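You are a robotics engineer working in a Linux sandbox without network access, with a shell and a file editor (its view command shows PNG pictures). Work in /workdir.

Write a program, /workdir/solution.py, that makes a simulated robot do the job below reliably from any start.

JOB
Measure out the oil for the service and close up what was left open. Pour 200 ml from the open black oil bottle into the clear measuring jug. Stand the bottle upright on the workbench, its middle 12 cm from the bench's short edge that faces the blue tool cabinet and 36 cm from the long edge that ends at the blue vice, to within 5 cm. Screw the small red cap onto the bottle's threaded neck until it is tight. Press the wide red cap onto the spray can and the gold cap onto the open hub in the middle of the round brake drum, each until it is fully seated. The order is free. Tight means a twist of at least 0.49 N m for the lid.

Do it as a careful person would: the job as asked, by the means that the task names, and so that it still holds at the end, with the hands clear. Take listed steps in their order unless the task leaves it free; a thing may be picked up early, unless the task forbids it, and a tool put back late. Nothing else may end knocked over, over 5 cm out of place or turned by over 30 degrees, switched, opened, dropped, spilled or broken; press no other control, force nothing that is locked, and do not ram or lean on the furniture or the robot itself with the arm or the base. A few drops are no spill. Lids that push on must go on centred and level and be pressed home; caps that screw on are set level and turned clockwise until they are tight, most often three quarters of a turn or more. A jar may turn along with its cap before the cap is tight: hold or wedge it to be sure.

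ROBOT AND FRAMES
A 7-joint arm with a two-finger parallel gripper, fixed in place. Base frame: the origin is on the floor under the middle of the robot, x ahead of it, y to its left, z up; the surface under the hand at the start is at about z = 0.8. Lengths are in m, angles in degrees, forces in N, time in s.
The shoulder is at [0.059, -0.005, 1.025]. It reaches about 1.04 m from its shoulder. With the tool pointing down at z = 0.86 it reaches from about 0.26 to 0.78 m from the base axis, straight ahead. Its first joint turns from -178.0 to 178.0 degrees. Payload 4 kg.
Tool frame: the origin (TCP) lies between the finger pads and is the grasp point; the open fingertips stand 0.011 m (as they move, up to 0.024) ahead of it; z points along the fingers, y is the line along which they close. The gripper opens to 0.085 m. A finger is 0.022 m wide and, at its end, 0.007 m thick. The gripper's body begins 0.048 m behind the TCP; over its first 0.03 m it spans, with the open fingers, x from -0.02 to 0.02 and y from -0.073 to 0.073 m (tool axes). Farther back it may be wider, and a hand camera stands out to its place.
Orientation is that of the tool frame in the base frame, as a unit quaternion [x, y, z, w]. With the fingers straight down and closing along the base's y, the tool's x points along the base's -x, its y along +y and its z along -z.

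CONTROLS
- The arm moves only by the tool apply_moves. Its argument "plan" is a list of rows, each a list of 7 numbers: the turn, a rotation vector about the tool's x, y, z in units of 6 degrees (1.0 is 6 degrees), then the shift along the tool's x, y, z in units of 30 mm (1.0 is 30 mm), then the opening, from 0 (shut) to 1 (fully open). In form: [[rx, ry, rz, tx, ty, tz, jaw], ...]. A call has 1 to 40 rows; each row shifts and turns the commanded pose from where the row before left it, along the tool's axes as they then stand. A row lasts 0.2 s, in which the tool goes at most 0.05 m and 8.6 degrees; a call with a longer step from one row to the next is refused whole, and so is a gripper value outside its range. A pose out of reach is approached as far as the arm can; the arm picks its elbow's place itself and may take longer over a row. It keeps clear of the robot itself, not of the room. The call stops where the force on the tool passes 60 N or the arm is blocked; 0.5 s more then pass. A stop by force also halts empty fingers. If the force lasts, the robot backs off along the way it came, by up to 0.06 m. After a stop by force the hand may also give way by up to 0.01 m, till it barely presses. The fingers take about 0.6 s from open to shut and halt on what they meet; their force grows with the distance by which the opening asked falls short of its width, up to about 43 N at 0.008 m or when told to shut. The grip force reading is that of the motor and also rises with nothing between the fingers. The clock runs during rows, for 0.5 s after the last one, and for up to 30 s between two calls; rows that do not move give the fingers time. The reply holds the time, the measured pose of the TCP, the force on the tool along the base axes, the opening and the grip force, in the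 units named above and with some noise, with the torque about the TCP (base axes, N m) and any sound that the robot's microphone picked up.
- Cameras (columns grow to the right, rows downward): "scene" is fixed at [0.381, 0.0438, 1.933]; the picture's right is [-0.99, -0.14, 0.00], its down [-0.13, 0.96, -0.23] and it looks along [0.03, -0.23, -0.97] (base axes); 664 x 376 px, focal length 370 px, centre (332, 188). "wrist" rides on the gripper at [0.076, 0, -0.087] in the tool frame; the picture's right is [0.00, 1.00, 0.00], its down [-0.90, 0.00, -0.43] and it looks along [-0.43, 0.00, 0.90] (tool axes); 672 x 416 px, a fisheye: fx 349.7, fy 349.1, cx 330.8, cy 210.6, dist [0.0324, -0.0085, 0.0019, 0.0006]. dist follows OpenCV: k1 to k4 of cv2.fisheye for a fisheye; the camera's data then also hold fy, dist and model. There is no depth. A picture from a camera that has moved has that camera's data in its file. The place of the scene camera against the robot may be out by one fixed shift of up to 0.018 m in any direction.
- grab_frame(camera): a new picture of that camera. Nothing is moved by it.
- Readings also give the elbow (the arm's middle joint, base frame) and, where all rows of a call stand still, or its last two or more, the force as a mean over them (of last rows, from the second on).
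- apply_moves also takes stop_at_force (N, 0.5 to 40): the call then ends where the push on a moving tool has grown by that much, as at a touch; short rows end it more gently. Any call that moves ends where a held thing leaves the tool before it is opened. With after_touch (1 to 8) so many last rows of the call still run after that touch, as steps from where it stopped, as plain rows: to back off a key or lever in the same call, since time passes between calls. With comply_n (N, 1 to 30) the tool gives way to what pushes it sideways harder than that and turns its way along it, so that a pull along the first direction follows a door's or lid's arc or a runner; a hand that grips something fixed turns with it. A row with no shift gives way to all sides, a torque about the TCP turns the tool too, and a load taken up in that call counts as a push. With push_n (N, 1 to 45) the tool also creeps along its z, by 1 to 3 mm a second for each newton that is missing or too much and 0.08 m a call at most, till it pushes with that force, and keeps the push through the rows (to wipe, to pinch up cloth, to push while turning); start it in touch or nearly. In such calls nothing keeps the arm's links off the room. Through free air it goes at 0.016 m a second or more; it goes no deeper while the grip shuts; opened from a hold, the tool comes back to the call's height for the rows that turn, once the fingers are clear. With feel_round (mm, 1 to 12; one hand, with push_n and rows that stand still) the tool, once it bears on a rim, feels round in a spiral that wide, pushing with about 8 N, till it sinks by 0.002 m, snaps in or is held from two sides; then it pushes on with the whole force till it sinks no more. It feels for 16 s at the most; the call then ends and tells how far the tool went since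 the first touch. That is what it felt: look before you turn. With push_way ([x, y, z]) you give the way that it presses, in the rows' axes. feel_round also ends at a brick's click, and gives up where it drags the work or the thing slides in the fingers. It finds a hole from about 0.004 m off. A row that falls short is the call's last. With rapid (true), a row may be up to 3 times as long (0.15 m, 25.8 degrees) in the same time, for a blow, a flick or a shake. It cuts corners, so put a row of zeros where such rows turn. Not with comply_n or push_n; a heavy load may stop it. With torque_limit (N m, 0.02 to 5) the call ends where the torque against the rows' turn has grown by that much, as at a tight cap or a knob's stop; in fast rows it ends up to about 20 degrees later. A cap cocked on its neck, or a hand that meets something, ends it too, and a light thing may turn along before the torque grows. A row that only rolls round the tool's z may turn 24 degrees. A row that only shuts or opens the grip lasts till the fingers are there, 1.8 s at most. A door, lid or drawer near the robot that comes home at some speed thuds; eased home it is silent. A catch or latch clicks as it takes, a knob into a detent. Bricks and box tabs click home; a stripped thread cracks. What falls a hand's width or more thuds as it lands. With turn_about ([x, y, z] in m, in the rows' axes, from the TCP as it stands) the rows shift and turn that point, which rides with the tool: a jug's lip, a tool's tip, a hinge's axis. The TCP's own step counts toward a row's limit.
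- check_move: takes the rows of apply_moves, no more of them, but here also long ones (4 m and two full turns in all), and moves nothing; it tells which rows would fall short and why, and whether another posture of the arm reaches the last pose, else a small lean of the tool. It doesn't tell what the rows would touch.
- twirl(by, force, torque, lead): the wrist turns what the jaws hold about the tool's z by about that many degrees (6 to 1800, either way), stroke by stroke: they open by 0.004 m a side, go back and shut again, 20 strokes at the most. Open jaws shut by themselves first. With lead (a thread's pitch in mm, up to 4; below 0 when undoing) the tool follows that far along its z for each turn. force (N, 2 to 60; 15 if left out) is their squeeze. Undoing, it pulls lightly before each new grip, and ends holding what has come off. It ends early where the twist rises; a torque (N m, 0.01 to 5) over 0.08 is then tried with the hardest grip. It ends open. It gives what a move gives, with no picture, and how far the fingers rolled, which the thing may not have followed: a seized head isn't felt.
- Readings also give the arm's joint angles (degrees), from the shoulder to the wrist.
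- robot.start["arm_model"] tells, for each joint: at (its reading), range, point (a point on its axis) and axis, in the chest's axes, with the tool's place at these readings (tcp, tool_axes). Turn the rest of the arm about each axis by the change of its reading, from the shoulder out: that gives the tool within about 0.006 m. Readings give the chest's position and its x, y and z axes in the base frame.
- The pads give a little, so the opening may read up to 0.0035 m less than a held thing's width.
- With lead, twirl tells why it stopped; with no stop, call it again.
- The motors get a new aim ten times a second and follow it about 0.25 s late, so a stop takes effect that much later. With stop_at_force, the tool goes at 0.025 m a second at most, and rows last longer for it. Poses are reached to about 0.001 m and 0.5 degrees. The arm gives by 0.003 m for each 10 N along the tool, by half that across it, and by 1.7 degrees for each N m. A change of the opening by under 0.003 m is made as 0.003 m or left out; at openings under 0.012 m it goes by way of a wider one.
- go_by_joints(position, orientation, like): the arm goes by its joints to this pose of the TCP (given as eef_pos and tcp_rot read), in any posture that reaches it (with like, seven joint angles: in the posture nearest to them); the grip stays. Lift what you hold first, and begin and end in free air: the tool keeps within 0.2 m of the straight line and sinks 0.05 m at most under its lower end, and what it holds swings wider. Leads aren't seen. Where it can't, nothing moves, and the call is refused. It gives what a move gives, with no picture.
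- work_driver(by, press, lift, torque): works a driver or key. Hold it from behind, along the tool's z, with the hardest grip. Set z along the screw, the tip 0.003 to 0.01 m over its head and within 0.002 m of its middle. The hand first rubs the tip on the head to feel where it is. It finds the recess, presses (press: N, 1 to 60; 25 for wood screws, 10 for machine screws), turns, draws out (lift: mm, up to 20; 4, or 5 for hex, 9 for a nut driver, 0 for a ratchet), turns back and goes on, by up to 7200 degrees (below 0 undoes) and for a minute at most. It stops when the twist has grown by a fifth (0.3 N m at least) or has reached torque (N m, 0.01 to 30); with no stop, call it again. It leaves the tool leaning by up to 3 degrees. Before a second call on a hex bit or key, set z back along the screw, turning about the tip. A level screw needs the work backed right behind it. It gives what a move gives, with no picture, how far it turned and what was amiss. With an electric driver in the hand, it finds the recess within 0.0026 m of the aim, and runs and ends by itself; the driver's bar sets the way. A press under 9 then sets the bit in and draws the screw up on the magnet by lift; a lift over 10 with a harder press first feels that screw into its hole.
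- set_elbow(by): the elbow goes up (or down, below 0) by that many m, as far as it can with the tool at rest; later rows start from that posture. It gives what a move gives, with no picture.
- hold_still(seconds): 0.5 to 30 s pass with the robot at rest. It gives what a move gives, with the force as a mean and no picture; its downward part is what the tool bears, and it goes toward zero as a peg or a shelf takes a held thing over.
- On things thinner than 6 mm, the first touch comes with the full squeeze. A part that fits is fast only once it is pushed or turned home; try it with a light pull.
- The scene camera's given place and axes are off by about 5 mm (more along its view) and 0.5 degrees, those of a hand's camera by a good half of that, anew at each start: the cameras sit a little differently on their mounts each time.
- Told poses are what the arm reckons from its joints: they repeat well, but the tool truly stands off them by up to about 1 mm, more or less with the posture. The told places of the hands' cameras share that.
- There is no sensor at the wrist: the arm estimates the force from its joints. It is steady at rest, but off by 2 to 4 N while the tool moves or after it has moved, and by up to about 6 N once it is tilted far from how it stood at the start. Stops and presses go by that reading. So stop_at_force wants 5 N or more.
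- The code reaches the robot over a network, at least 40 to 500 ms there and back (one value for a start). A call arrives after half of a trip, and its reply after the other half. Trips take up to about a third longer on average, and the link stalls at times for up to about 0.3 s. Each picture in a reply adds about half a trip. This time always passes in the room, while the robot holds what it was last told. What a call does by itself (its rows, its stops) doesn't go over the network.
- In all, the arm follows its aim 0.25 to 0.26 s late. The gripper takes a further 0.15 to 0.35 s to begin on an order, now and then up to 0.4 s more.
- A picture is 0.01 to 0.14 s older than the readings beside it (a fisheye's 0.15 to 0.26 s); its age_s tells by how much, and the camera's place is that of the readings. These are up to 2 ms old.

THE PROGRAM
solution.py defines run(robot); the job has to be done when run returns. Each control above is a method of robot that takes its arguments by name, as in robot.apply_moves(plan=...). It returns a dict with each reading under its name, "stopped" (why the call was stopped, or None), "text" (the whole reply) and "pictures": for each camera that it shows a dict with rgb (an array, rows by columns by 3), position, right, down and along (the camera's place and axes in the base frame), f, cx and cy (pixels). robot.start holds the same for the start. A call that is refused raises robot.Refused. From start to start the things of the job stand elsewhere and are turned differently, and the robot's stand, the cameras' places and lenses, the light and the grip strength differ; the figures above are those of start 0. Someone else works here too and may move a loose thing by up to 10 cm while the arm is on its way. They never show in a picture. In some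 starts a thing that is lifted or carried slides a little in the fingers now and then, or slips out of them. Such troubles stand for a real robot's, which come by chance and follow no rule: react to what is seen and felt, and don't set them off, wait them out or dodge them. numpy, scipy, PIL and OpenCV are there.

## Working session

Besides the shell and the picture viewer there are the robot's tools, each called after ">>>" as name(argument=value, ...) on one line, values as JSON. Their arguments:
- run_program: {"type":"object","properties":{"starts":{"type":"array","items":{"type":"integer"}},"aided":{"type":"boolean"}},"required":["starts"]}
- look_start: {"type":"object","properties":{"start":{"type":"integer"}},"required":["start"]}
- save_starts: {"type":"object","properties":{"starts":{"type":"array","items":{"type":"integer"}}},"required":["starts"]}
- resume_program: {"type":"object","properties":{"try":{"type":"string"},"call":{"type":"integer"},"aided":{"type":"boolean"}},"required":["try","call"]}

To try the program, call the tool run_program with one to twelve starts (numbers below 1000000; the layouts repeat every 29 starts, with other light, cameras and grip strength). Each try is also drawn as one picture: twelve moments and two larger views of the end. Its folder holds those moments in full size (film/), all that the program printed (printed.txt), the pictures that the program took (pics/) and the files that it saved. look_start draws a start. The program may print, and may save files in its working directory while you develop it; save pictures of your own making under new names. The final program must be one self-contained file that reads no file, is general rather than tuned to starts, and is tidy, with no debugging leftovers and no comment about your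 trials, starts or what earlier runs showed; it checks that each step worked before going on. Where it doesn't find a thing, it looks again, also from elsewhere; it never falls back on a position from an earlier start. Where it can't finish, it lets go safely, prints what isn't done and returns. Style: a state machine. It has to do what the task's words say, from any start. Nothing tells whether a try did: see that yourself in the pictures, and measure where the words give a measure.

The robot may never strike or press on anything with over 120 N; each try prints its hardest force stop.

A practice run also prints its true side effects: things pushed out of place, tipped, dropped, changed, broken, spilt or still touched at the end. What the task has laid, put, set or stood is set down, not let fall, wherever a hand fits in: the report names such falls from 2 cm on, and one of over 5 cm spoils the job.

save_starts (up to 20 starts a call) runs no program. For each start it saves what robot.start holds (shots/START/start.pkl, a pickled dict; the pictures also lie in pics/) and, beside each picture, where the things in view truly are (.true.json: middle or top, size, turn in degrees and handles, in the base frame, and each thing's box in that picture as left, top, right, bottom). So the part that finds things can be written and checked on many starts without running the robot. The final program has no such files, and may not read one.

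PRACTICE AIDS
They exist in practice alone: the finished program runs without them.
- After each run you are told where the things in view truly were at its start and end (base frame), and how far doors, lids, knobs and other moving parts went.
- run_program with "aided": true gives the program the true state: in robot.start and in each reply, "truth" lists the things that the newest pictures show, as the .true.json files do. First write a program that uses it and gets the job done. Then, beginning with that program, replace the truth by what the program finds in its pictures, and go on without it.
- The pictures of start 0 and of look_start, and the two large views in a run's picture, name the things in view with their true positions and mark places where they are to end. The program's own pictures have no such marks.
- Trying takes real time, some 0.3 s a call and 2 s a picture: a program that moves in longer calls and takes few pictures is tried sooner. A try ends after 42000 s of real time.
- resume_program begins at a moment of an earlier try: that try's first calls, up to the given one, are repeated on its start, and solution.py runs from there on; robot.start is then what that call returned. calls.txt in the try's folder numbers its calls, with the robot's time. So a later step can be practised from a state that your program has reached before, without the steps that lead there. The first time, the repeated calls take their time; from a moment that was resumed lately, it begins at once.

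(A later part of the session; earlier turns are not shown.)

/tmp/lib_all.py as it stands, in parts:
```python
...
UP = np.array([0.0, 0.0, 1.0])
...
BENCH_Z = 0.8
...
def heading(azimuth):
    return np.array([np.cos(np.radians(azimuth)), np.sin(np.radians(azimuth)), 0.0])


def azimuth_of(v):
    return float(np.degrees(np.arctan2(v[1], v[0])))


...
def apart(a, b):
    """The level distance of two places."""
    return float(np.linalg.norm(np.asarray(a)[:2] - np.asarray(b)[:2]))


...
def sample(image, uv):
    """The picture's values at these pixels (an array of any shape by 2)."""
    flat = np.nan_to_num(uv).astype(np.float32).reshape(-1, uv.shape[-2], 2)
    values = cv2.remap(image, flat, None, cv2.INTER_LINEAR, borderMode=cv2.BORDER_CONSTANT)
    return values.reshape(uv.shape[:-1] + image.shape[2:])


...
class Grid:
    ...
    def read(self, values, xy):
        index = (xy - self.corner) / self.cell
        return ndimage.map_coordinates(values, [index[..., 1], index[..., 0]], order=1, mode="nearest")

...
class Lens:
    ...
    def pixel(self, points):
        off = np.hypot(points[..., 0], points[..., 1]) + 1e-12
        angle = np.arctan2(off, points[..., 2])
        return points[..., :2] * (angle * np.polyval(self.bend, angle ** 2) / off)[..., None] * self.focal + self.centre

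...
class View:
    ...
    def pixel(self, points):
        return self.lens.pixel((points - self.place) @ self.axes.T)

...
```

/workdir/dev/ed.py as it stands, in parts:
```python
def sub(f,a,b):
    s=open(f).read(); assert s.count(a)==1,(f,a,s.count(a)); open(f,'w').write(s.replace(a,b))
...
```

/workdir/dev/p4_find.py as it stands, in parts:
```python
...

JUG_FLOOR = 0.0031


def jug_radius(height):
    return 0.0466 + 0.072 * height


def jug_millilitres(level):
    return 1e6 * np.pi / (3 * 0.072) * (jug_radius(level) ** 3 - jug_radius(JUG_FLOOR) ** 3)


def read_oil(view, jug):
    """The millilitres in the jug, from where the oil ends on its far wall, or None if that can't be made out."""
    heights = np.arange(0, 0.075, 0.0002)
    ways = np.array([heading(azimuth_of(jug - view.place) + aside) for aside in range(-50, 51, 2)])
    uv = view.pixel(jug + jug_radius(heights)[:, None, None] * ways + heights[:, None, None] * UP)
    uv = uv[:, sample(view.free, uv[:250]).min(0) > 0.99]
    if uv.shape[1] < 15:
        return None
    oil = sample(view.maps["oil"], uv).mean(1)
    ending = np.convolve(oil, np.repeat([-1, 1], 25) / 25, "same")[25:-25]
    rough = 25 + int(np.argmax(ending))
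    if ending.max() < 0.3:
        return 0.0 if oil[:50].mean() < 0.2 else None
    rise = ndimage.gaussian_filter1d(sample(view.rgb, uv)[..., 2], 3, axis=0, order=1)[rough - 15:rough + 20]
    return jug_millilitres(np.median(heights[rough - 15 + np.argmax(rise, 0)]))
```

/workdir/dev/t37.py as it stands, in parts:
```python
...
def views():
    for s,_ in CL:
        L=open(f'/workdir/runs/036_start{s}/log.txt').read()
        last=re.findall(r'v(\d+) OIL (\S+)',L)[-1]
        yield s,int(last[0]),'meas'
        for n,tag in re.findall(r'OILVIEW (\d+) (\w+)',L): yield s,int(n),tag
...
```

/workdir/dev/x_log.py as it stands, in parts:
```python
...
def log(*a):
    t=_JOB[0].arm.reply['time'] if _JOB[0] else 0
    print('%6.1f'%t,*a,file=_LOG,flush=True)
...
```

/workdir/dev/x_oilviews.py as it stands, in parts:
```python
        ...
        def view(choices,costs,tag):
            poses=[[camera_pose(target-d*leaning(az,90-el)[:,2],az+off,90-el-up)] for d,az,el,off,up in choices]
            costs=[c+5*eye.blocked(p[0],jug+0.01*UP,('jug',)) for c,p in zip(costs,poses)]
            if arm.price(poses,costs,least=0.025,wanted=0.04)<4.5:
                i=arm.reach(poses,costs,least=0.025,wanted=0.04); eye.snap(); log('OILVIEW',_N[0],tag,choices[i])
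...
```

```bash
cd /workdir; cat dev/x_log.py dev/x_oilviews.py dev/x_nopour.py dev/ed.py dev/plan29.py; cat dev/t37.py dev/t39.py dev/t40.py
```

```text
# ---- dev logging (not part of the final program)
import os, pickle, sys, time
_LOG=open('log.txt','w'); _N=[0]; _TRUTH=[None]; _JOB=[None]; _T0=time.time()
def log(*a):
    t=_JOB[0].arm.reply['time'] if _JOB[0] else 0
    print('%6.1f'%t,*a,file=_LOG,flush=True)
def _key(t):
    n=t['name']
    if n=='lid': return 'small cap' if max(t['size'])<0.055 else 'wide cap'
    return {'grease cap':'gold cap','motor oil bottle':'bottle','measuring jug':'jug','penetrating oil can':'can','brake drum':'drum','mower cylinder head':'head'}.get(n)
_SEEN={}; TORQUE=True
def _true(name):
    t=(_TRUTH[0] or {}).get(name)
    if t is None: return None
    c=np.array(t['centre'])
    return c-0.015*heading(t['yaw']) if name=='jug' else c
def _mid(name,pose): return pose[0]+pose[1][:,2]*{'bottle':.1115,'small cap':.011,'wide cap':.023,'gold cap':.015,'can':.081}.get(name,0)
class _Robot:
    def __init__(s,r): s.r=r; s.start=r.start; s.Refused=r.Refused; s.n=0
    def __getattr__(s,k):
        f=getattr(s.r,k)
        def g(**kw):
            s.n+=1
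            try: r=f(**kw)
            except s.r.Refused as e: log('   REFUSED',k,str(e)[:150]); raise
            extra=[l for l in r['text'].split('\n') if l.split(':')[0].strip() not in ('time','eef_pos','tcp_rot','force','torque','gripper_width','grasp_force','joint angles','elbow','chest position','chest axes','mean force','',"joints allow a turn about the tool's z of",'stops so far') and k!='grab_frame']
            opt={a:b for a,b in kw.items() if a in('push_n','feel_round','stop_at_force')}
            roll=k=='apply_moves' and sys._getframe(4).f_code.co_name=='twist'
            if r.get('stopped') or any('heard' in l for l in extra) or ('push_n' in opt and not roll):
                log('   #%d'%s.n,k,opt,r['eef_pos'],'F',r['force'],'w',r['gripper_width'],'|'.join(extra)[:200])
            if r.get('truth'):
                _TRUTH[0]={_key(t):t for t in r['truth'] if _key(t)}
                for n,t in _TRUTH[0].items():
                    held=_JOB[0] and (n in _JOB[0].eye.held or (n=='small cap' and n in _JOB[0].seated))
                    if n in _SEEN and not held and not _SEEN[n][2] and np.linalg.norm(np.array(t['centre'])-_SEEN[n][0])>0.004: log('   MOVED',n,_SEEN[n][0],'(t=%.1f)'%_SEEN[n][1],'->',t['centre'],'yaw',t['yaw'],'tilt',t['tilt'])
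                    _SEEN[n]=(t['centre'],_JOB[0].arm.reply['time'],held)
            if TORQUE and roll:
                T=_TRUTH[0] or {}; rel='rel %.1f yaw %.1f tilt %s'%(wrapped(T['small cap']['yaw']-T['bottle']['yaw'],180),T['bottle']['yaw'],T['bottle']['tilt']) if 'small cap' in T and 'bottle' in T else ''
                log('      roll',round(kw['plan'][0][2]*6,1),'az %.1f'%facing(Rotation.from_quat(r['tcp_rot']).as_matrix()),'T',r['torque'],'F',r['force'],r['eef_pos'],rel)
            s.last=r
            return r
        return g
def _snap(self,_f=Eye.snap):
    v=_f(self); r=self.robot.last; _N[0]+=1; who=sys._getframe(1).f_code.co_name
    pickle.dump({'pic':r['pictures']['wrist'],'p':self.arm.p,'R':self.arm.rot,'w':self.arm.width,'truth':_TRUTH[0] if r.get('truth') else None,'mount':self.mount,'tint':self.tint,'things':dict(self.things),'held':dict(self.held),'who':who,'corner':self.corner},open('v%02d.pkl'%_N[0],'wb'))
    return v
Eye.snap=_snap
_Q=[]
def best_fit(*a,_f=best_fit,**k):
    r=_f(*a,**k); _Q.append(r[1]); return r
def _spot(self,name,*views,_f=Eye.spot):
    _Q.clear(); r=_f(self,name,*views); t=_true(name); P=self.things[name]
    log('  v%02d spot'%_N[0],name,'moved',None if r is None else round(r*1e3,1),'q',np.round(_Q[:5],2),'tilt',tilt_of(P),*(('err',(1e3*(_mid(name,P)-t)[:2]).round(1),'true tilt',_TRUTH[0][name]['tilt']) if t is not None else (P[0].round(4),)))
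    return r
Eye.spot=_spot
def _survey(self,names,*a,_f=Eye.survey):
    r=_f(self,names,*a); log('  v%02d survey'%_N[0],{n:self.things[n][0][:2].round(3).tolist() if n in self.things else None for n in names},'missed',r); return r
Eye.survey=_survey
def _refit(self,name,view,_f=Eye.refit_load):
    b=self.held[name]; a=_f(self,name,view); t=(_TRUTH[0] or {}).get(name); W=chain(self.arm.pose,a)
    log('  v%02d refit'%_N[0],name,'same' if a is b else (1e3*(_mid(name,a)-_mid(name,b))).round(1),round(angle_between(a[1],b[1]),1),'w',self.arm.width,*(('err',(1e3*(np.array(t['centre'])-_mid(name,W))).round(1),'tilt',t['tilt'],'model %.1f'%np.degrees(np.arccos(min(1,W[1][2,2])))) if t else ()))
    return a
Eye.refit_load=_refit
def _follow(self,poses,*a,_f=Arm.follow,**k):
    r=_f(self,poses,*a,**k)
    if not r and not self.reply['stopped']: log('   SHORT',(1e3*(self.p-poses[-1][0])).round(1),round(angle_between(self.rot,poses[-1][1]),1),self.reply['joint angles'],self.reply['text'][-200:].replace('\n','|'))
    return r
Arm.follow=_follow
def read_oil(*a,_f=read_oil):
    r=_f(*a); log('  v%02d OIL'%_N[0],r); return r
def _weigh(self,n,_f=Gauge.weigh):
    _f(self,n); j=_JOB[0]; t=np.degrees(np.arccos(np.clip(j.arm.rot[2]@j.eye.held['bottle'][1][:,2],-1,1))); w=self.weights(); T=(_TRUTH[0] or {}).get('bottle',{})
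    log('      weigh tilt %.2f F %.3f'%(t,n),'n',len(self.rest),'poured %.1f ahead %.1f left %.0f sd %.0f'%(self.poured(t,0),self.poured(t,1.4),w@self.left,np.sqrt(w@self.left**2-(w@self.left)**2)),'true tilt',T.get('tilt'),'real %.0f'%(time.time()-_T0))
Gauge.weigh=_weigh
def _wrap(name,show=False):
    f=getattr(Job,name)
    def g(self,*a,**k):
        if not show: log('#%d'%self.robot.n,name,self.duty,'(real %.0f)'%(time.time()-_T0))
        try: r=f(self,*a,**k)
        except Trouble as e:
            if not show: log('TROUBLE',e)
            raise
        if show: log('    ',name,[x for x in a if isinstance(x,(int,float,str))],'->',r if r is not None else '','w',self.arm.width,self.arm.reply['grasp_force'],'z',self.arm.p[2],'lean %.0f'%np.degrees(np.arccos(-np.clip(self.arm.rot[2,2],-1,1))))
        return r
    g.__name__=name; setattr(Job,name,g)
for _n in 'survey choose take_cap fetch_cap set_cap press_cap check_cap take_bottle measure aim pour stand_bottle run_down wedge check_bottle recover finish shift put_down'.split():
    if hasattr(Job,_n): _wrap(_n)
for _n in 'tighten take set_down'.split(): _wrap(_n,True)
SKIP=()
def run(robot):
    job=_JOB[0]=Job(_Robot(robot))
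    if 'pour' in SKIP:
        global read_oil
        _r=read_oil
        read_oil=lambda *a:(_r(*a),200.)[1]
    for d in SKIP:
        if d in job.todo: job.todo.remove(d)
    try: job.run()
    finally: log('end: calls',job.robot.n,'real %.0f s'%(time.time()-_T0),'cpu %.0f'%time.process_time(),'todo',job.todo,'failures',dict(job.failures))
def _finish(self,_f=Job.finish):
    eye,arm=self.eye,self.arm
    try:
        _f(self); eye.look_at('jug'); jug,R=eye.things['jug']; scale=azimuth_of(R[:,0])-90; target=jug+0.03*UP
        def view(choices,costs,tag):
            poses=[[camera_pose(target-d*leaning(az,90-el)[:,2],az+off,90-el-up)] for d,az,el,off,up in choices]
            costs=[c+5*eye.blocked(p[0],jug+0.01*UP,('jug',)) for c,p in zip(costs,poses)]
            if arm.price(poses,costs,least=0.025,wanted=0.04)<4.5:
                i=arm.reach(poses,costs,least=0.025,wanted=0.04); eye.snap(); log('OILVIEW',_N[0],tag,choices[i])
        for tag,base in (('near',scale+180),('far',scale)):
            ch=[(d,base+a,el,0,up) for d in (0.19,0.23,0.28) for a in (0,-20,20,-40,40) for el in (20,28,36,45) for up in (10,20)]
            view(ch,[abs(c[1]-base)/60+c[2]/30+(c[0]-0.19)*10 for c in ch],tag)
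        for k,a in enumerate((-70,-35,0,35,70)):
            ch=[(0.41,azimuth_of(jug)+a,44,s*33,10) for s in (1,-1)]
            view(ch,[0.5*(k%2),0.5*(1-k%2)],'usual')
    except Trouble as e: log('oilviews',e)
Job.finish=_finish
SKIP=('pour',)
def sub(f,a,b):
    s=open(f).read(); assert s.count(a)==1,(f,a,s.count(a)); open(f,'w').write(s.replace(a,b))
def between(f,a,b,new):
    s=open(f).read(); assert s.count(a)==1,(f,a,s.count(a)); i=s.index(a); j=s.index(b,i+1); open(f,'w').write(s[:i]+new+s[j:])
# dry planning over all layouts with truth instead of vision
from lib import *
loadlib(globals(),['x_truth.py'])
class TrueEye(Eye):
    def survey(s,names,swing=0):
        if s.corner is not None: return []
        T=s.T; Rb=turn(UP,T['yaw']); s.corner=at(T['corner'],0),Rb; s.note('vice',(at(T['B'](.2545,.43),0),Rb))
        T['jug']=T['jugbox']-0.015*heading(T['jug_yaw'])[:2]
        for n in names:
            k=n.split()[0]; s.note(n,(at(T[k],0),turn(UP,T.get(k+'_yaw',0))))
        g=Grid(0.6*heading(azimuth_of(s.middle)),0.6,0.003); xy=g.points(0)[...,:2]; b=(xy-T['B'](0,0))@Rb[:2,:2]
        d=np.minimum(np.linalg.norm(xy-T['head'],axis=-1)-0.068,np.hypot(np.maximum(0,b[...,0]+0.36),np.maximum(0,0.1-b[...,1])))
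        s.room.layers=[(g,d,CLUTTER_HEIGHT)]; s.bare=g,np.ones_like(d)
        s.arm.reach([[camera_pose(at(0.53*heading(azimuth_of(s.middle)-24),0.52),azimuth_of(s.middle)-24,-3)]])
        return []
    def snap(s): return None
    def past_load(s,v): return v
    def refit_load(s,n,v): return s.held[n]
    def spot(s,*a): return 0.0
    def follow_others(s,*a): return False
read_oil=lambda *a: LV.pop(0)
def best_fit(sh,v,g,sp): return (g[0][0],j.eye.things['bottle'][1]@turn(UP,37)),1
Job.check_hold=lambda *a:None
Job.fit_to_pour=lambda s:True
Arm.grips=lambda s:bool(j.eye.held)
Job.tighten=lambda s,*a:(s.arm.roll([2]*22),True)[1]
def _press(s,*a,**k): s.sounds='snap'
Arm.press=_press
_touch=Arm.touch
def touch(s,p,f): _touch(s,p,f); return f==7
Arm.touch=touch
Gauge.poured=lambda s,t,a: 200 if t>92 or s.time>1e5 else 0
Gauge.tilt_for=lambda s,e: STEEPEST
_reach=Arm.reach
def reach(s,paths,costs=0.0,upright=None,**k):
    nm=sys._getframe(1).f_code.co_name
    if nm in('face','survey'): return _reach(s,paths,costs,upright,**k)
    o=s.options(paths,**k); t=time.time(); i=_reach(s,paths,costs,upright,**k); c=min(x[0] for x in o if x[1]==i)
    if nm=='take' and sys._getframe(2).f_code.co_name=='shift': nm='SHIFT'
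    if nm=='take' and sys._getframe(2).f_code.co_name=='fetch_cap': nm='FETCH'
    R=paths[i][-1][1]; print('%s %d/%.1f/%.0f'%(nm[:5],len(o),c,np.degrees(np.arccos(-np.clip(R[2,2],-1,1)))),end='|'); return i
Arm.reach=reach
def make(i):
    global LV,j
    LV=[0,200]; rb=Dry(i,Kinematics); j=Job(rb); j.eye=TrueEye(rb,j.arm,j.room); j.eye.T=layout(i); return j
if __name__=='__main__':
  for i in map(int,sys.argv[1:]):
    make(i); t=time.time(); print(i,end=' ')
    j.run(); print(' %.0fs'%(time.time()-t),flush=True)
from t36 import *
import re
def views():
    for s,_ in CL:
        L=open(f'/workdir/runs/036_start{s}/log.txt').read()
        last=re.findall(r'v(\d+) OIL (\S+)',L)[-1]
        yield s,int(last[0]),'meas'
        for n,tag in re.findall(r'OILVIEW (\d+) (\w+)',L): yield s,int(n),tag
if __name__=='__main__':
    cols=[]
    for s,n,tag in views():
        d,v,T,yaw=get(s,n); az=azimuth_of(T-v.place); hs=np.arange(0.048,-0.008,-0.0002); ims=[]
        for base in (az,az+180):
            ways=np.array([heading(base+a) for a in np.arange(-30,30.1,1)])
            uv=v.pixel(T+jug_radius(hs)[:,None,None]*ways+hs[:,None,None]*UP)
            im=bgr(cv2.remap(v.rgb,uv.astype(np.float32),None,cv2.INTER_CUBIC)*1.2)
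            for h,c in ((0.0031,(255,0,0)),(0.03095,(0,255,0)),(0.0376,(0,0,255))):
                y=int(round((0.048-h)/0.0002)); im[y,::16]=c; im[y,1::16]=c
            ims.append(im)
        im=np.hstack(ims+[np.zeros((len(hs),4,3),np.uint8)]); cv2.putText(im,'%d %d %s'%(s,n,tag),(2,12),0,0.4,(0,255,255),1); cols.append(im)
    while len(cols)%9: cols.append(cols[0]*0)
    cv2.imwrite('v.png',np.vstack([np.hstack(cols[i:i+9]) for i in range(0,len(cols),9)]))
from t38 import *
import t33
def edges(v,T):
    P=prof(v,T,180,35); G=lambda y,o=0,s=4: ndimage.gaussian_filter1d(y,s,order=o)
    red=np.median(P[...,0]-P[...,1],1); amber=np.median(P[...,0]-P[...,2],1)
    sl=G(amber,1); w=hs<0.013; i=np.argmax(sl[w]); base=G(amber)[max(0,i-50):i+1].min()
    K=hs[i]-(G(amber)[i]-base)/sl[i]*0.0002
    # threshold knee
    top=G(amber)[i:i+60].max(); a=G(amber); j=i
    while j>0 and a[j]>base+0.2*(top-base): j-=1
    K2=hs[j]+0.0002*(base+0.2*(top-base)-a[j])/(a[j+1]-a[j])
    n=i+40+np.argmin(G(red,1)[i+40:]); N=hs[n]
    Q=prof(v,T,0,35); fa=np.median(Q[...,0]+Q[...,1]-2*Q[...,2],1); f=np.argmin(G(fa,1)[100:])+100; F=hs[f]
    lum=np.percentile(ndimage.gaussian_filter1d(Q[...,2],3,axis=0,order=1)[f-10:f+25].argmax(0),50); F2=hs[int(f-10+lum)]
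    return np.array([K,K2,hs[i],N,F,F2])*1e3
def mark(v,T,yaw):
    az=azimuth_of(T-v.place)
    if abs(wrapped(yaw-90-az))>45: return np.nan
    H=np.arange(0.034,0.046,0.0001); ways=np.array([heading(yaw-90+a) for a in np.arange(-12,0,0.5)])
    uv=v.pixel(T+jug_radius(H)[:,None,None]*ways+H[:,None,None]*UP); g=cv2.remap(v.rgb,uv.astype(np.float32),None,cv2.INTER_CUBIC)[...,1].mean(1)
    return H[np.argmax(ndimage.gaussian_filter1d(g,5,order=2)[25:])+25]*1e3
if __name__=='__main__':
  print('            K    K2   steep   N     F    F2  | N-K  N-K2  F-K2 F2-K2   M-F2 | fitted pos: N-K N-K2 F-K2')
  L=[(s,n,tag,*get(s,n)) for s,n,tag in views()]+[(s,n,'035',d,v,T,yaw) for s,n,ml,d,v,T,yaw in t33.oil_views()]
  for s,n,tag,d,v,T,yaw in L:
    e=edges(v,T); J=best_fit(SHAPES['jug'],[v],[(T,LEVEL)],level_spread(0.006))[0][0]; g=edges(v,J)
    print('%2d %2d %-5s'%(s,n,tag),' '.join('%5.1f'%x for x in e),'|',' '.join('%5.1f'%x for x in (e[3]-e[0],e[3]-e[1],e[4]-e[1],e[5]-e[1],mark(v,T,yaw)-e[5])),'|',' '.join('%5.1f'%x for x in (g[3]-g[0],g[3]-g[1],g[4]-g[1])),' poserr %.1f'%(1e3*apart(J,T)))
from t20 import *
from types import SimpleNamespace as NS
import re,glob
def true_pose(d):
    """side grip: held pose with the true middle, y and the true tilt's size where the bottle is near upright"""
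    t=d['truth'].get('bottle'); return t
CASES=[]
for f in sorted(glob.glob('/workdir/runs/029*/log.txt')+glob.glob('/workdir/runs/03[56]*/log.txt')):
    run=f.split('/')[-2]
    for l in open(f):
        m=re.search(r'v(\d+) refit bottle .* w (0.05\d+) err',l)
        if m: CASES.append((run,int(m[1])))
def eye_of(d):
    e=Eye.__new__(Eye); e.arm=NS(pose=(d['p'],d['R']),width=d['w']); e.held=d['held']; return e
def draw(d,v,poses):
    im=bgr(v.rgb)
    for P,col in poses:
        W=chain((d['p'],d['R']),P); pts=SHAPES['bottle'].outline(v,W)[0]; pts=np.concatenate([pts,ring(0.0165,0.21,24)])
        for u in v.pixel(pts@W[1].T+W[0]): cv2.circle(im,tuple(np.int32(u).tolist()),1,col,-1)
    return im
if __name__=='__main__':
    print(len(CASES)); ims=[]
    for run,n in (('036_start21',21),('036_start21',33),('036_start26',18),('035_start8',23),('036_start21',37),('036_start8',24)):
        d,v=load(run,n); a=eye_of(d).refit_load('bottle',v); im=draw(d,v,[(d['held']['bottle'],(0,0,255)),(a,(0,255,0))])
        cv2.putText(im,'%s:%d'%(run,n),(4,16),0,0.5,(0,255,255),1); ims.append(im)
    cv2.imwrite('v.png',np.vstack([np.hstack(ims[i:i+2]) for i in range(0,len(ims),2)]))
```

```bash
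cd /workdir/dev; cat t20.py t36.py t38.py; grep -h OILVIEW ../runs/036_start*/log.txt | grep -v usual
```

```text
from sv import *
def load(run,n):
    d=pickle.load(open(f'/workdir/runs/{run}/v{n:02d}.pkl','rb')); v=View(d['pic'],d['w'],d['mount']); v.balance(d['tint']); return d,v
if __name__=='__main__':
    ims=[]
    for run,n in (('028_start33',9),('028_start2',9),('028_start8',12),('028_start2',12),('028_start8',21),('028_start8',18)):
        d,v=load(run,n); (name,pose),=d['held'].items(); W=chain((d['p'],d['R']),pose)
        pts,nm,ct,sn=SHAPES[name].outline(v,W); uv=v.pixel(pts@W[1].T+W[0]); im=bgr(v.rgb)
        for u,s in zip(uv,sn): cv2.circle(im,tuple(np.int32(u)),1,(0,255,0) if s else (255,0,255),-1)
        ims.append(im)
    cv2.imwrite('v.png',np.vstack([np.hstack(ims[i:i+2]) for i in (0,2,4)]))
from t20 import *
CL=((8,53),(21,60),(23,46),(12,32),(5,45),(26,40))
def get(s,n,r='036'):
    d,v=load('%s_start%d'%(r,s),n); t=d['truth']['jug']
    return d,v,at(np.array(t['centre'])-0.015*heading(t['yaw']),0),t['yaw']
if __name__=='__main__':
    ims=[]
    for s,n in CL:
        d,v,T,yaw=get(s,n); c=v.pixel(T+0.027*UP); k=2.9
        A=np.array([[k,0,330-k*c[0]],[0,k,300-k*c[1]]]); im=cv2.warpAffine(bgr(v.rgb),A,(660,600),flags=cv2.INTER_CUBIC)
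        for h,col in ((0.0031,(255,0,0)),(0.03095,(0,255,0)),(0.0376,(0,0,255))):
            for u in v.pixel(T+ring(jug_radius(h),h,36)): cv2.circle(im,tuple(np.int32(A@[*u,1]).tolist()),1,col,-1)
        cv2.putText(im,'%d'%s,(4,16),0,0.6,(0,255,255),2); ims.append(im)
    cv2.imwrite('v.png',np.vstack([np.hstack(ims[i:i+2]) for i in range(0,4,2)]))
from t37 import *
hs=np.arange(-0.012,0.05,0.0002)
def prof(v,T,base,span=30):
    az=azimuth_of(T-v.place)+base; ways=np.array([heading(az+a) for a in np.arange(-span,span+.1,1)])
    uv=v.pixel(T+jug_radius(hs)[:,None,None]*ways+hs[:,None,None]*UP)
    return np.log(cv2.remap(v.rgb,uv.astype(np.float32),None,cv2.INTER_CUBIC).clip(0,255)+10)
if __name__=='__main__':
    W,H=620,200; pan={}
    cols=[(0,0,255),(0,0,0),(0,150,0),(255,0,0),(200,0,200),(0,160,200)]
    for s,n,tag in views():
        d,v,T,yaw=get(s,n); P=prof(v,T,180)
        im,k=pan.setdefault(s,[[np.full((H,W,3),255,np.uint8) for _ in range(2)],0]); pan[s][1]+=1
        for j,(c,sc,o) in enumerate(((P[...,0]-P[...,1],450,0.0),(P[...,0]-P[...,2],230,0))):
            y=np.median(c,1); pts=np.int32(np.column_stack([(hs+0.012)*1e4,H-5-sc*(y-o)]))
            cv2.polylines(im[j],[pts],False,cols[k],1,cv2.LINE_AA)
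            for h in range(0,50,10): cv2.line(im[j],(120+10*h,H-8),(120+10*h,H),(0,0,0))
            cv2.putText(im[j],'%d %s'%(s,('R-G','R-B')[j]),(2,12),0,0.4,(0,0,0),1)
    cv2.imwrite('v.png',np.vstack([np.hstack(p[0]) for p in pan.values()]))
 365.2 OILVIEW 32 far (0.19, -11.38801644232629, 45, 0, 20)
 731.7 OILVIEW 60 far (0.19, -73.5197112484639, 45, 0, 20)
 528.2 OILVIEW 46 far (0.19, -15.242882342288624, 45, 0, 20)
 436.1 OILVIEW 40 far (0.19, 32.58694473502642, 45, 0, 20)
 568.8 OILVIEW 45 far (0.19, -35.77105667740429, 45, 0, 20)
 624.5 OILVIEW 53 far (0.19, 37.7333661357667, 45, 0, 20)
```

```bash
cd /workdir; for s in 8 23; do echo == $s; grep -E "weigh|OIL " runs/036_start$s/log.txt; done
```

```text
== 8
 167.7   v21 OIL 0.0
 199.4   v24 OIL 0.0
 213.9       weigh tilt 79.36 F -7.420 n 1 poured 8.7 ahead 17.9 left 536 sd 217 true tilt 18 real 384
 215.2       weigh tilt 79.36 F -7.680 n 2 poured 0.0 ahead 0.0 left 414 sd 153 true tilt 18 real 391
 216.7       weigh tilt 79.36 F -7.680 n 3 poured 0.0 ahead 0.0 left 412 sd 152 true tilt 18 real 438
 219.0       weigh tilt 84.73 F -7.490 n 1 poured 7.8 ahead 16.5 left 405 sd 142 true tilt 18 real 634
 220.4       weigh tilt 84.94 F -7.170 n 2 poured 73.5 ahead 102.1 left 561 sd 26 true tilt 18 real 756
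 221.7       weigh tilt 84.94 F -6.990 n 3 poured 94.7 ahead 114.8 left 538 sd 24 true tilt 18 real 877
 223.0       weigh tilt 84.94 F -6.860 n 4 poured 110.2 ahead 124.5 left 518 sd 21 true tilt 18 real 1004
 224.3       weigh tilt 84.94 F -6.740 n 5 poured 122.7 ahead 133.9 left 509 sd 18 true tilt 18 real 1127
 225.6       weigh tilt 84.94 F -6.640 n 6 poured 132.0 ahead 141.5 left 506 sd 15 true tilt 18 real 1241
 226.9       weigh tilt 84.94 F -6.550 n 7 poured 139.7 ahead 148.0 left 505 sd 13 true tilt 18 real 1353
 228.3       weigh tilt 84.94 F -6.460 n 8 poured 147.3 ahead 154.7 left 505 sd 11 true tilt 18 real 1460
 229.6       weigh tilt 84.94 F -6.420 n 9 poured 153.6 ahead 159.9 left 499 sd 9 true tilt 18 real 1541
 230.9       weigh tilt 84.94 F -6.350 n 10 poured 159.1 ahead 164.7 left 497 sd 8 true tilt 18 real 1633
 232.2       weigh tilt 84.94 F -6.330 n 11 poured 164.0 ahead 168.8 left 492 sd 7 true tilt 18 real 1717
 233.6       weigh tilt 84.94 F -6.290 n 12 poured 168.5 ahead 172.6 left 487 sd 6 true tilt 18 real 1792
 234.9       weigh tilt 84.96 F -6.260 n 13 poured 172.1 ahead 175.8 left 483 sd 5 true tilt 18 real 1865
 236.2       weigh tilt 84.96 F -6.260 n 14 poured 175.4 ahead 178.6 left 479 sd 4 true tilt 18 real 1937
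 237.6       weigh tilt 84.96 F -6.250 n 15 poured 178.6 ahead 181.2 left 474 sd 4 true tilt 18 real 2003
 238.9       weigh tilt 84.96 F -6.220 n 16 poured 181.0 ahead 183.3 left 471 sd 3 true tilt 18 real 2063
 240.2       weigh tilt 84.96 F -6.210 n 17 poured 183.1 ahead 185.1 left 469 sd 3 true tilt 18 real 2123
 252.4   v27 OIL 154.50508627599248
 314.4   v31 OIL 157.44883407748884
 326.8       weigh tilt 86.31 F -3.410 n 1 poured 168.4 ahead 179.9 left 456 sd 20 true tilt 86 real 2391
 328.1       weigh tilt 86.31 F -3.350 n 2 poured 173.5 ahead 180.8 left 445 sd 16 true tilt 86 real 2437
 329.4       weigh tilt 86.31 F -3.280 n 3 poured 181.4 ahead 187.8 left 441 sd 14 true tilt 86 real 2479
 330.7       weigh tilt 86.31 F -3.250 n 4 poured 185.5 ahead 190.6 left 435 sd 13 true tilt 86 real 2518
 332.1       weigh tilt 86.31 F -3.200 n 5 poured 190.7 ahead 195.0 left 431 sd 12 true tilt 86 real 2555
 333.4       weigh tilt 86.31 F -3.150 n 6 poured 196.2 ahead 200.0 left 428 sd 11 true tilt 86 real 2592
 340.9   v34 OIL 199.03020805991588
== 23
 200.2   v22 OIL 0.0
 215.3       weigh tilt 78.93 F -8.920 n 1 poured 7.7 ahead 15.7 left 537 sd 218 true tilt 79 real 423
 216.7       weigh tilt 78.91 F -8.830 n 2 poured 14.2 ahead 20.6 left 655 sd 171 true tilt 79 real 540
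 218.1       weigh tilt 78.91 F -8.770 n 3 poured 26.6 ahead 33.4 left 738 sd 26 true tilt 79 real 666
 220.3       weigh tilt 81.35 F -7.230 n 1 poured 54.8 ahead 78.9 left 709 sd 27 true tilt 81 real 877
 221.6       weigh tilt 81.51 F -7.030 n 2 poured 79.0 ahead 98.9 left 685 sd 21 true tilt 81 real 1009
 223.0       weigh tilt 81.51 F -6.910 n 3 poured 92.8 ahead 107.0 left 670 sd 21 true tilt 81 real 1135
 224.3       weigh tilt 81.51 F -6.770 n 4 poured 108.1 ahead 119.8 left 659 sd 20 true tilt 81 real 1264
 225.7       weigh tilt 81.51 F -6.680 n 5 poured 119.6 ahead 129.1 left 652 sd 18 true tilt 81 real 1392
 227.1       weigh tilt 81.51 F -6.620 n 6 poured 127.5 ahead 135.1 left 642 sd 17 true tilt 81 real 1502
 228.4       weigh tilt 81.51 F -6.530 n 7 poured 134.8 ahead 141.7 left 642 sd 14 true tilt 81 real 1605
 229.8       weigh tilt 81.51 F -6.490 n 8 poured 140.9 ahead 146.7 left 636 sd 12 true tilt 81 real 1709
 231.2       weigh tilt 81.51 F -6.430 n 9 poured 146.4 ahead 151.5 left 633 sd 11 true tilt 81 real 1797
 232.5       weigh tilt 81.51 F -6.400 n 10 poured 150.7 ahead 155.1 left 629 sd 10 true tilt 81 real 1880
 233.9       weigh tilt 81.51 F -6.360 n 11 poured 154.8 ahead 158.7 left 625 sd 8 true tilt 81 real 1965
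 235.2       weigh tilt 81.51 F -6.350 n 12 poured 158.0 ahead 161.3 left 620 sd 7 true tilt 81 real 2041
 237.7       weigh tilt 82.02 F -5.950 n 1 poured 165.9 ahead 171.3 left 613 sd 7 true tilt 82 real 2171
 239.1       weigh tilt 82.02 F -5.900 n 2 poured 170.9 ahead 175.6 left 608 sd 7 true tilt 82 real 2242
 240.4       weigh tilt 82.02 F -5.870 n 3 poured 175.0 ahead 179.1 left 604 sd 6 true tilt 82 real 2310
 241.8       weigh tilt 82.02 F -5.860 n 4 poured 179.1 ahead 182.6 left 600 sd 6 true tilt 82 real 2380
 243.2       weigh tilt 82.02 F -5.820 n 5 poured 182.5 ahead 185.5 left 597 sd 6 true tilt 82 real 2448
 262.4   v25 OIL 167.77956178277054
 280.4   v27 OIL 166.30111189263997
 338.5   v31 OIL 199.03020805991588
```

```bash
cd /workdir/dev; export OMP_NUM_THREADS=1; python3 t39.py | head -48; python3 t38.py
```

```text
            K    K2   steep   N     F    F2  | N-K  N-K2  F-K2 F2-K2   M-F2 | fitted pos: N-K N-K2 F-K2
 8 34 meas    0.7   2.6   3.2  34.8  15.6  17.0 |  34.1  32.2  13.0  14.4   nan |  34.9  32.7  15.1  poserr 5.0
 8 53 far    -3.0  -0.9   0.0  32.0  32.0  33.2 |  35.0  32.9  32.9  34.1   nan |  34.0  32.1  16.7  poserr 1.7
 8 54 usual   0.1   2.0   5.0  32.8  31.8  33.8 |  32.7  30.8  29.8  31.8   nan |  32.5  30.7  28.9  poserr 2.0
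 8 55 usual  -1.6   0.7   1.4  32.8  31.4  33.2 |  34.4  32.1  30.7  32.5   nan |  34.6  32.4  33.2  poserr 3.5
 8 56 usual  -3.9  -2.2   0.0  30.0  30.0  32.2 |  33.9  32.2  32.2  34.4   nan |  34.5  32.7  32.5  poserr 0.6
21 43 meas    1.2   2.8   4.0  33.6  32.6  34.2 |  32.4  30.8  29.8  31.4   4.5 |  32.5  30.8  30.0  poserr 1.0
21 60 far    -2.0  -0.1   1.2  33.6  33.4  35.2 |  35.6  33.7  33.5  35.3   4.0 |  35.0  33.2  32.2  poserr 0.8
21 61 usual   0.7   2.7   4.2  34.4  34.6  35.8 |  33.7  31.7  31.9  33.1   4.6 |  33.5  31.5  32.5  poserr 0.9
21 62 usual   1.3   3.1   4.8  35.0  17.6  19.8 |  33.7  31.9  14.5  16.7  16.7 |  34.1  32.3  17.7  poserr 5.5
23 31 meas   -0.0   1.7   2.4  28.4  13.4  13.8 |  28.4  26.7  11.7  12.1   nan |  27.9  26.4  11.4  poserr 0.5
23 46 far    -3.1  -1.3  -0.2  26.2  27.6  29.0 |  29.3  27.5  28.9  30.3   9.9 |  29.1  27.4  27.0  poserr 1.3
23 47 usual  -1.6   0.7   2.2  27.2  28.8  29.2 |  28.8  26.5  28.1  28.5  10.2 |  28.4  26.2  27.2  poserr 1.4
23 48 usual  -1.1   0.3   1.8  31.4  27.0  27.4 |  32.5  31.1  26.7  27.1   nan |  32.9  31.6  29.4  poserr 3.7
12 21 meas    0.4   2.3   3.4  27.8  27.2  29.4 |  27.4  25.5  24.9  27.1   nan |  28.0  25.9  27.9  poserr 4.3
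12 32 far    -5.7  -4.0  -2.8  23.8  25.8  27.8 |  29.5  27.8  29.8  31.8  10.2 |  28.6  27.0  26.6  poserr 2.1
12 33 usual  -3.0  -0.6   0.2  25.6  26.8  28.0 |  28.6  26.2  27.4  28.6  11.4 |  28.5  26.1  29.3  poserr 3.7
12 34 usual  -3.7  -1.4   0.0  24.0  25.6  26.8 |  27.7  25.4  27.0  28.2  11.3 |  27.8  25.6  27.4  poserr 1.2
12 35 usual   0.8   2.0   4.8  26.6  28.0  28.4 |  25.8  24.6  26.0  26.4   nan |  25.6  24.7  24.3  poserr 1.6
12 36 usual  -1.3   0.3   1.8  29.4  25.6  26.4 |  30.7  29.1  25.3  26.1   nan |  31.2  29.5  26.9  poserr 2.1
 5 24 meas    0.1   2.3   4.0  28.4  29.8  31.0 |  28.3  26.1  27.5  28.7   nan |  28.6  26.3  27.5  poserr 0.7
 5 45 far    -1.0   0.6   2.0  27.6  28.2  29.4 |  28.6  27.0  27.6  28.8  10.9 |  28.7  27.0  27.0  poserr 0.4
 5 46 usual   1.6   3.7   4.8  29.8  29.8  30.8 |  28.2  26.1  26.1  27.1   nan |  28.1  25.9  26.5  poserr 0.6
 5 47 usual  -3.7  -1.6  -0.6  26.4  23.6  24.0 |  30.1  28.0  25.2  25.6   nan |  34.0  32.6  25.2  poserr 1.0
26 20 meas    2.1   4.1   5.2  34.0  33.6  34.4 |  31.9  29.9  29.5  30.3   nan |  32.2  30.1  15.1  poserr 0.6
26 40 far    -1.6   0.2   1.4  32.0  31.8  33.4 |  33.6  31.8  31.6  33.2   5.6 |  33.6  31.7  31.1  poserr 0.4
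26 41 usual   1.0   2.6   5.8  33.8  32.6  33.8 |  32.8  31.2  30.0  31.2   nan |  33.3  31.8  33.2  poserr 5.3
 4 21 035    -2.3  -0.4   0.6  24.4  25.4  26.2 |  26.7  24.8  25.8  26.6   nan |  27.0  25.0  27.0  poserr 2.0
 4 24 035    -1.9   0.1   1.8  34.6  34.8  35.6 |  36.5  34.5  34.7  35.5   nan |  36.8  34.8  34.6  poserr 2.3
 8 32 035    -0.1   1.7   5.4  27.4  25.4  27.2 |  27.5  25.7  23.7  25.5   nan |  36.1  34.2  47.2  poserr 5.5
 8 35 035     0.7   2.8   3.4  34.8  16.0  17.0 |  34.1  32.0  13.2  14.2   nan |  34.7  32.6  16.2  poserr 5.4
15 24 035    -3.2  -1.2  -0.4  26.6  26.8  28.4 |  29.8  27.8  28.0  29.6   9.9 |  29.9  28.0  28.6  poserr 1.1
15 27 035    -2.9  -1.0   0.0  28.2  27.8  29.2 |  31.1  29.2  28.8  30.2   9.1 |  30.7  28.7  16.5  poserr 2.3
15 30 035    -2.6  -0.9   0.0  29.0  29.6  31.2 |  31.6  29.9  30.5  32.1   7.3 |  31.8  29.9  30.5  poserr 0.8
21 24 035     0.2   2.1   3.2  28.8  27.4  29.8 |  28.6  26.7  25.3  27.7   9.4 |  29.6  27.6  28.8  poserr 5.3
21 27 035     0.5   2.3   3.4  32.4  31.0  33.2 |  31.9  30.1  28.7  30.9   5.8 |  32.8  30.9  31.9  poserr 5.8
```

View /workdir/dev/v.png

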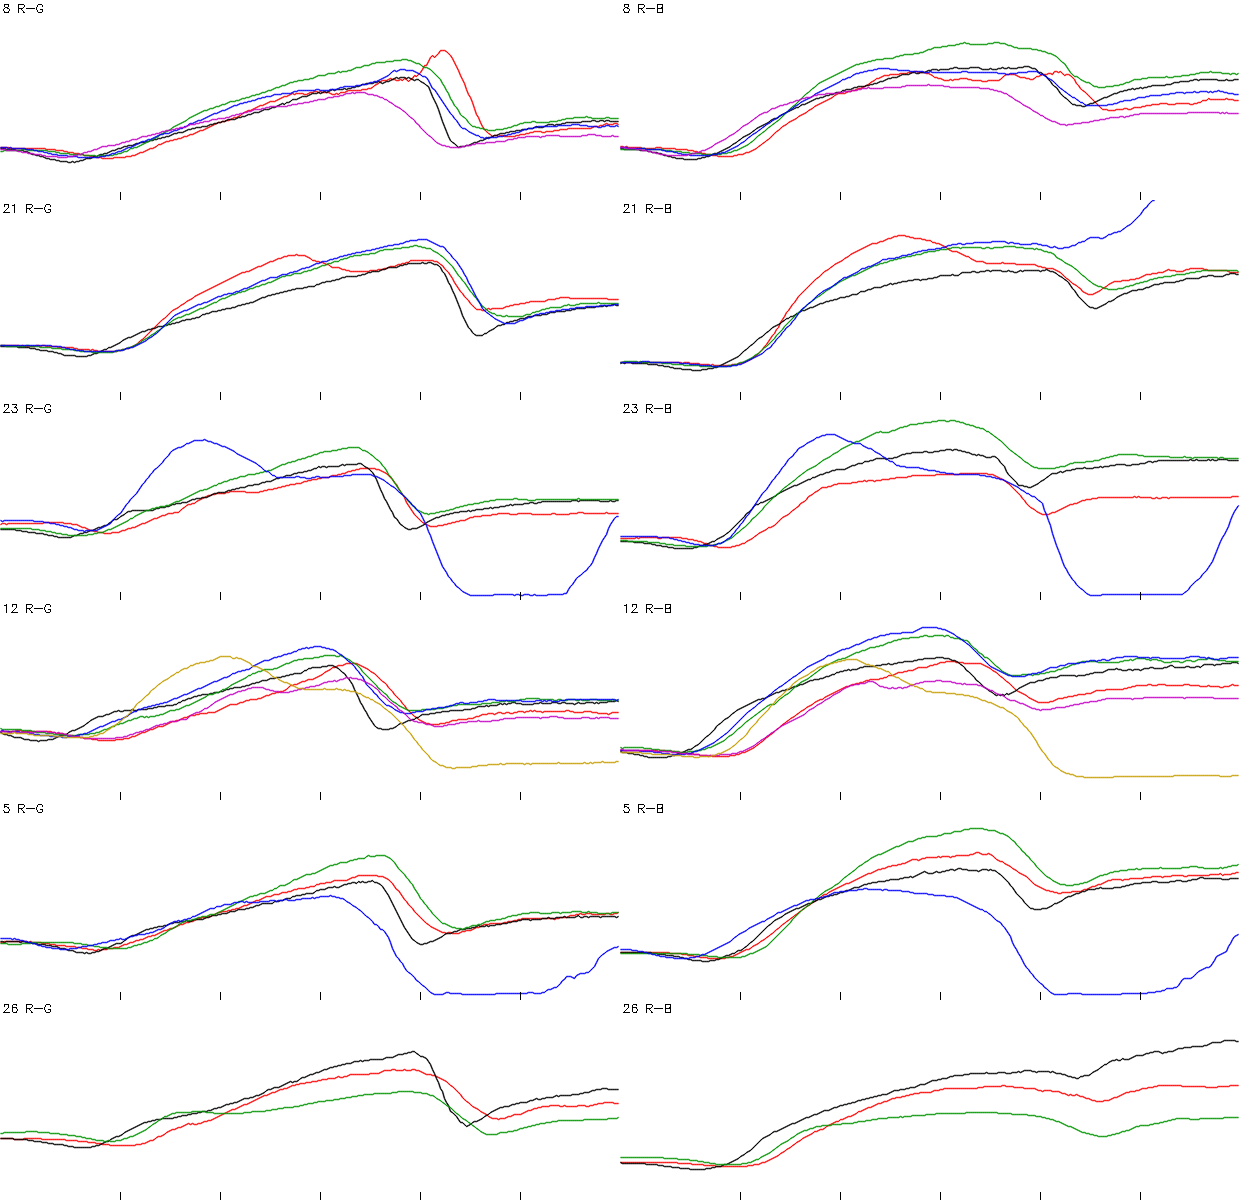

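```bash
cd /workdir/dev; mkdir -p bak; cp p[1-6]_*.py x_log.py bak/; cat > /tmp/e1.py <<'EOF'
import sys; sys.path.insert(0,'/workdir/dev')
from ed import *
f='/workdir/dev/p4_find.py'
s=open(f).read(); i=s.index('def read_oil')
open(f,'w').write(s[:i]+'''def read_oil(view, jug):
    """The millilitres in the jug, from the amber band that the oil makes on its near wall; None if none shows."""
    heights = np.arange(-0.012, 0.065, 0.0002)
    ways = np.array([heading(azimuth_of(view.place - jug) + aside) for aside in range(-35, 36)])
    uv = view.pixel(jug + jug_radius(heights)[:, None, None] * ways + heights[:, None, None] * UP)
    colours = np.log(sample(view.rgb, uv) + 10)
    red, amber = (ndimage.gaussian_filter1d(np.median(colours[..., 0] - colours[..., k], 1), 4) for k in (1, 2))
    rising = int(np.argmax(np.diff(amber[:110])))
    bare, full = amber[:rising + 1].min(), amber[rising:rising + 60].max()
    falling = rising + np.flatnonzero(red[rising:] < np.maximum.accumulate(red[rising:]) - 0.05)
    if full - bare < 0.08 or not len(falling):
        return None
    low = heights[np.flatnonzero(amber[:rising + 60] < bare + 0.2 * (full - bare))[-1]]
    camera = view.place[2] - BENCH_Z
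    return jug_millilitres((heights[falling[0]] - low) * camera / (camera - low) + BAND_FOOT)


''')
sub(f,'JUG_FLOOR = 0.0031\n',"# The heights of the jug's floor, and of where the oil's band seems to begin.\nJUG_FLOOR, BAND_FOOT = 0.0031, 0.001\n")
EOF
python3 /tmp/e1.py; cat lib.py | head -30; cat > t41.py <<'EOF'
from t39 import *
for s,n,tag in views():
    d,v,T,yaw=get(s,n); J=d['things']['jug'][0] if 'jug' in d['things'] else T
    f=lambda x:'  none' if x is None else '%6.1f'%x
    print(s,n,tag,f(read_oil(v,T)),f(read_oil(v,J)),[f(read_oil(v,T+0.003*heading(a))) for a in (0,90,180,270)],'posdiff %.1f'%(1e3*apart(J,T)))
EOF
python3 t41.py
```

```text
import glob,pickle,json,sys,time
def loadlib(g,extra=()):
    src=''.join(open(f).read() for f in sorted(glob.glob('/workdir/dev/p[0-9]_*.py'))+list(extra))
    open('/tmp/lib_all.py','w').write(src)
    exec(compile(src,'/tmp/lib_all.py','exec'),g)
class Still:
    class Refused(Exception): pass
    def __init__(s,i): s.start=pickle.load(open(f'/workdir/shots/{i}/start.pkl','rb'))
import numpy as np
from scipy.spatial.transform import Rotation as _R
class Dry(Still):
    """kinematics-only stand-in"""
    def __init__(s,i,K):
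        super().__init__(i); s.kin=K(s.start); s.q=np.radians(s.start['joint angles']); s.w=0.085; s.t=0; s.log=[]; s.sync()
    def sync(s):
        p,R=s.kin.forward(s.q)[:2]; s.p,s.R=p[0],R[0]
    def rep(s,stopped=None):
        s.log.append(s.q.copy())
        return {'time':s.t,'eef_pos':s.p.tolist(),'tcp_rot':_R.from_matrix(s.R).as_quat().tolist(),'joint angles':np.degrees(s.q).tolist(),'gripper_width':s.w,'grasp_force':0,'stopped':stopped,'text':'','force':[0,0,0],'mean force':[0,0,0],'torque':[0,0,0],'pictures':{}}
    def go_by_joints(s,position,orientation,like): s.q=np.radians(like); s.sync(); s.t+=3; return s.rep()
    def hold_still(s,seconds): s.t+=seconds; return s.rep()
    def grab_frame(s,camera): r=s.rep(); r['pictures']=s.start['pictures']; return r
    def _go(s,plan):
        q,p,R=s.q,s.p,s.R
        for r in plan:
            p=p+R@np.array(r[3:6])*0.03; R=R@_R.from_rotvec(np.array(r[:3])*6,degrees=True).as_matrix()
            q2,ok=s.kin.inverse(p,R,q,10)
            if not ok[0]: return q,False
            q=q2[0]
        return q,True
8 34 meas  214.8  215.6 [' 214.1', ' 212.0', ' 208.3', ' 216.2'] posdiff 1.3
8 53 far  217.0  217.6 [' 212.6', ' 214.9', ' 213.7', ' 213.1'] posdiff 1.5
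8 54 usual  203.5  205.3 [' 202.2', ' 203.7', ' 203.3', ' 201.8'] posdiff 1.5
8 55 usual  210.0  208.5 [' 213.3', ' 206.1', ' 205.8', ' 214.4'] posdiff 1.5
8 56 usual  207.9  204.3 [' 204.3', ' 203.0', ' 213.0', ' 213.2'] posdiff 1.5
21 43 meas  205.9  205.5 [' 205.9', ' 204.8', ' 208.8', ' 208.4'] posdiff 2.7
21 60 far  225.8  224.1 [' 222.1', ' 225.3', ' 220.8', ' 225.1'] posdiff 1.3
21 61 usual  210.0  209.8 [' 209.1', ' 210.0', ' 213.8', ' 210.0'] posdiff 1.3
21 62 usual  207.3  205.4 [' 203.7', ' 203.4', ' 206.6', ' 204.0'] posdiff 1.3
23 31 meas  174.8  168.2 [' 168.2', ' 173.9', ' 172.3', ' 174.4'] posdiff 9.8
23 46 far  178.0  180.0 [' 179.3', ' 179.3', ' 178.3', ' 172.5'] posdiff 1.5
23 47 usual  171.1  170.8 [' 170.3', ' 175.1', ' 171.9', ' 171.6'] posdiff 1.5
23 48 usual   77.8   77.4 ['  80.5', '  78.0', '  70.9', '  77.6'] posdiff 1.5
12 21 meas  163.3  161.7 [' 161.1', ' 165.6', ' 165.3', ' 159.2'] posdiff 1.0
12 32 far  176.4  176.6 [' 170.1', ' 179.7', ' 178.0', ' 176.9'] posdiff 2.4
12 33 usual  166.1  167.5 [' 172.9', ' 174.9', ' 170.5', ' 171.2'] posdiff 2.4
12 34 usual  162.5  162.9 [' 163.1', ' 162.9', ' 163.4', ' 163.5'] posdiff 2.4
12 35 usual  165.9  166.6 [' 160.5', ' 166.6', ' 167.1', ' 163.8'] posdiff 2.4
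12 36 usual  108.0  103.5 [' 110.8', ' 103.4', ' 108.0', ' 112.6'] posdiff 2.4
5 24 meas  172.3  173.4 [' 170.5', ' 172.6', ' 174.4', ' 172.5'] posdiff 2.5
5 45 far  177.4  177.2 [' 175.6', ' 175.0', ' 176.7', ' 176.0'] posdiff 1.9
5 46 usual  167.0  163.3 [' 163.3', ' 165.0', ' 167.9', ' 166.2'] posdiff 1.9
5 47 usual  174.1  179.7 [' 184.1', ' 177.5', ' 187.1', ' 179.3'] posdiff 1.9
26 20 meas  202.3  202.8 [' 203.6', ' 202.9', ' 198.2', ' 201.4'] posdiff 1.9
26 40 far  211.3  210.2 [' 209.8', ' 214.0', ' 213.6', ' 206.6'] posdiff 2.8
26 41 usual  213.0  214.4 [' 216.7', ' 216.6', ' 217.8', ' 216.3'] posdiff 2.8
```

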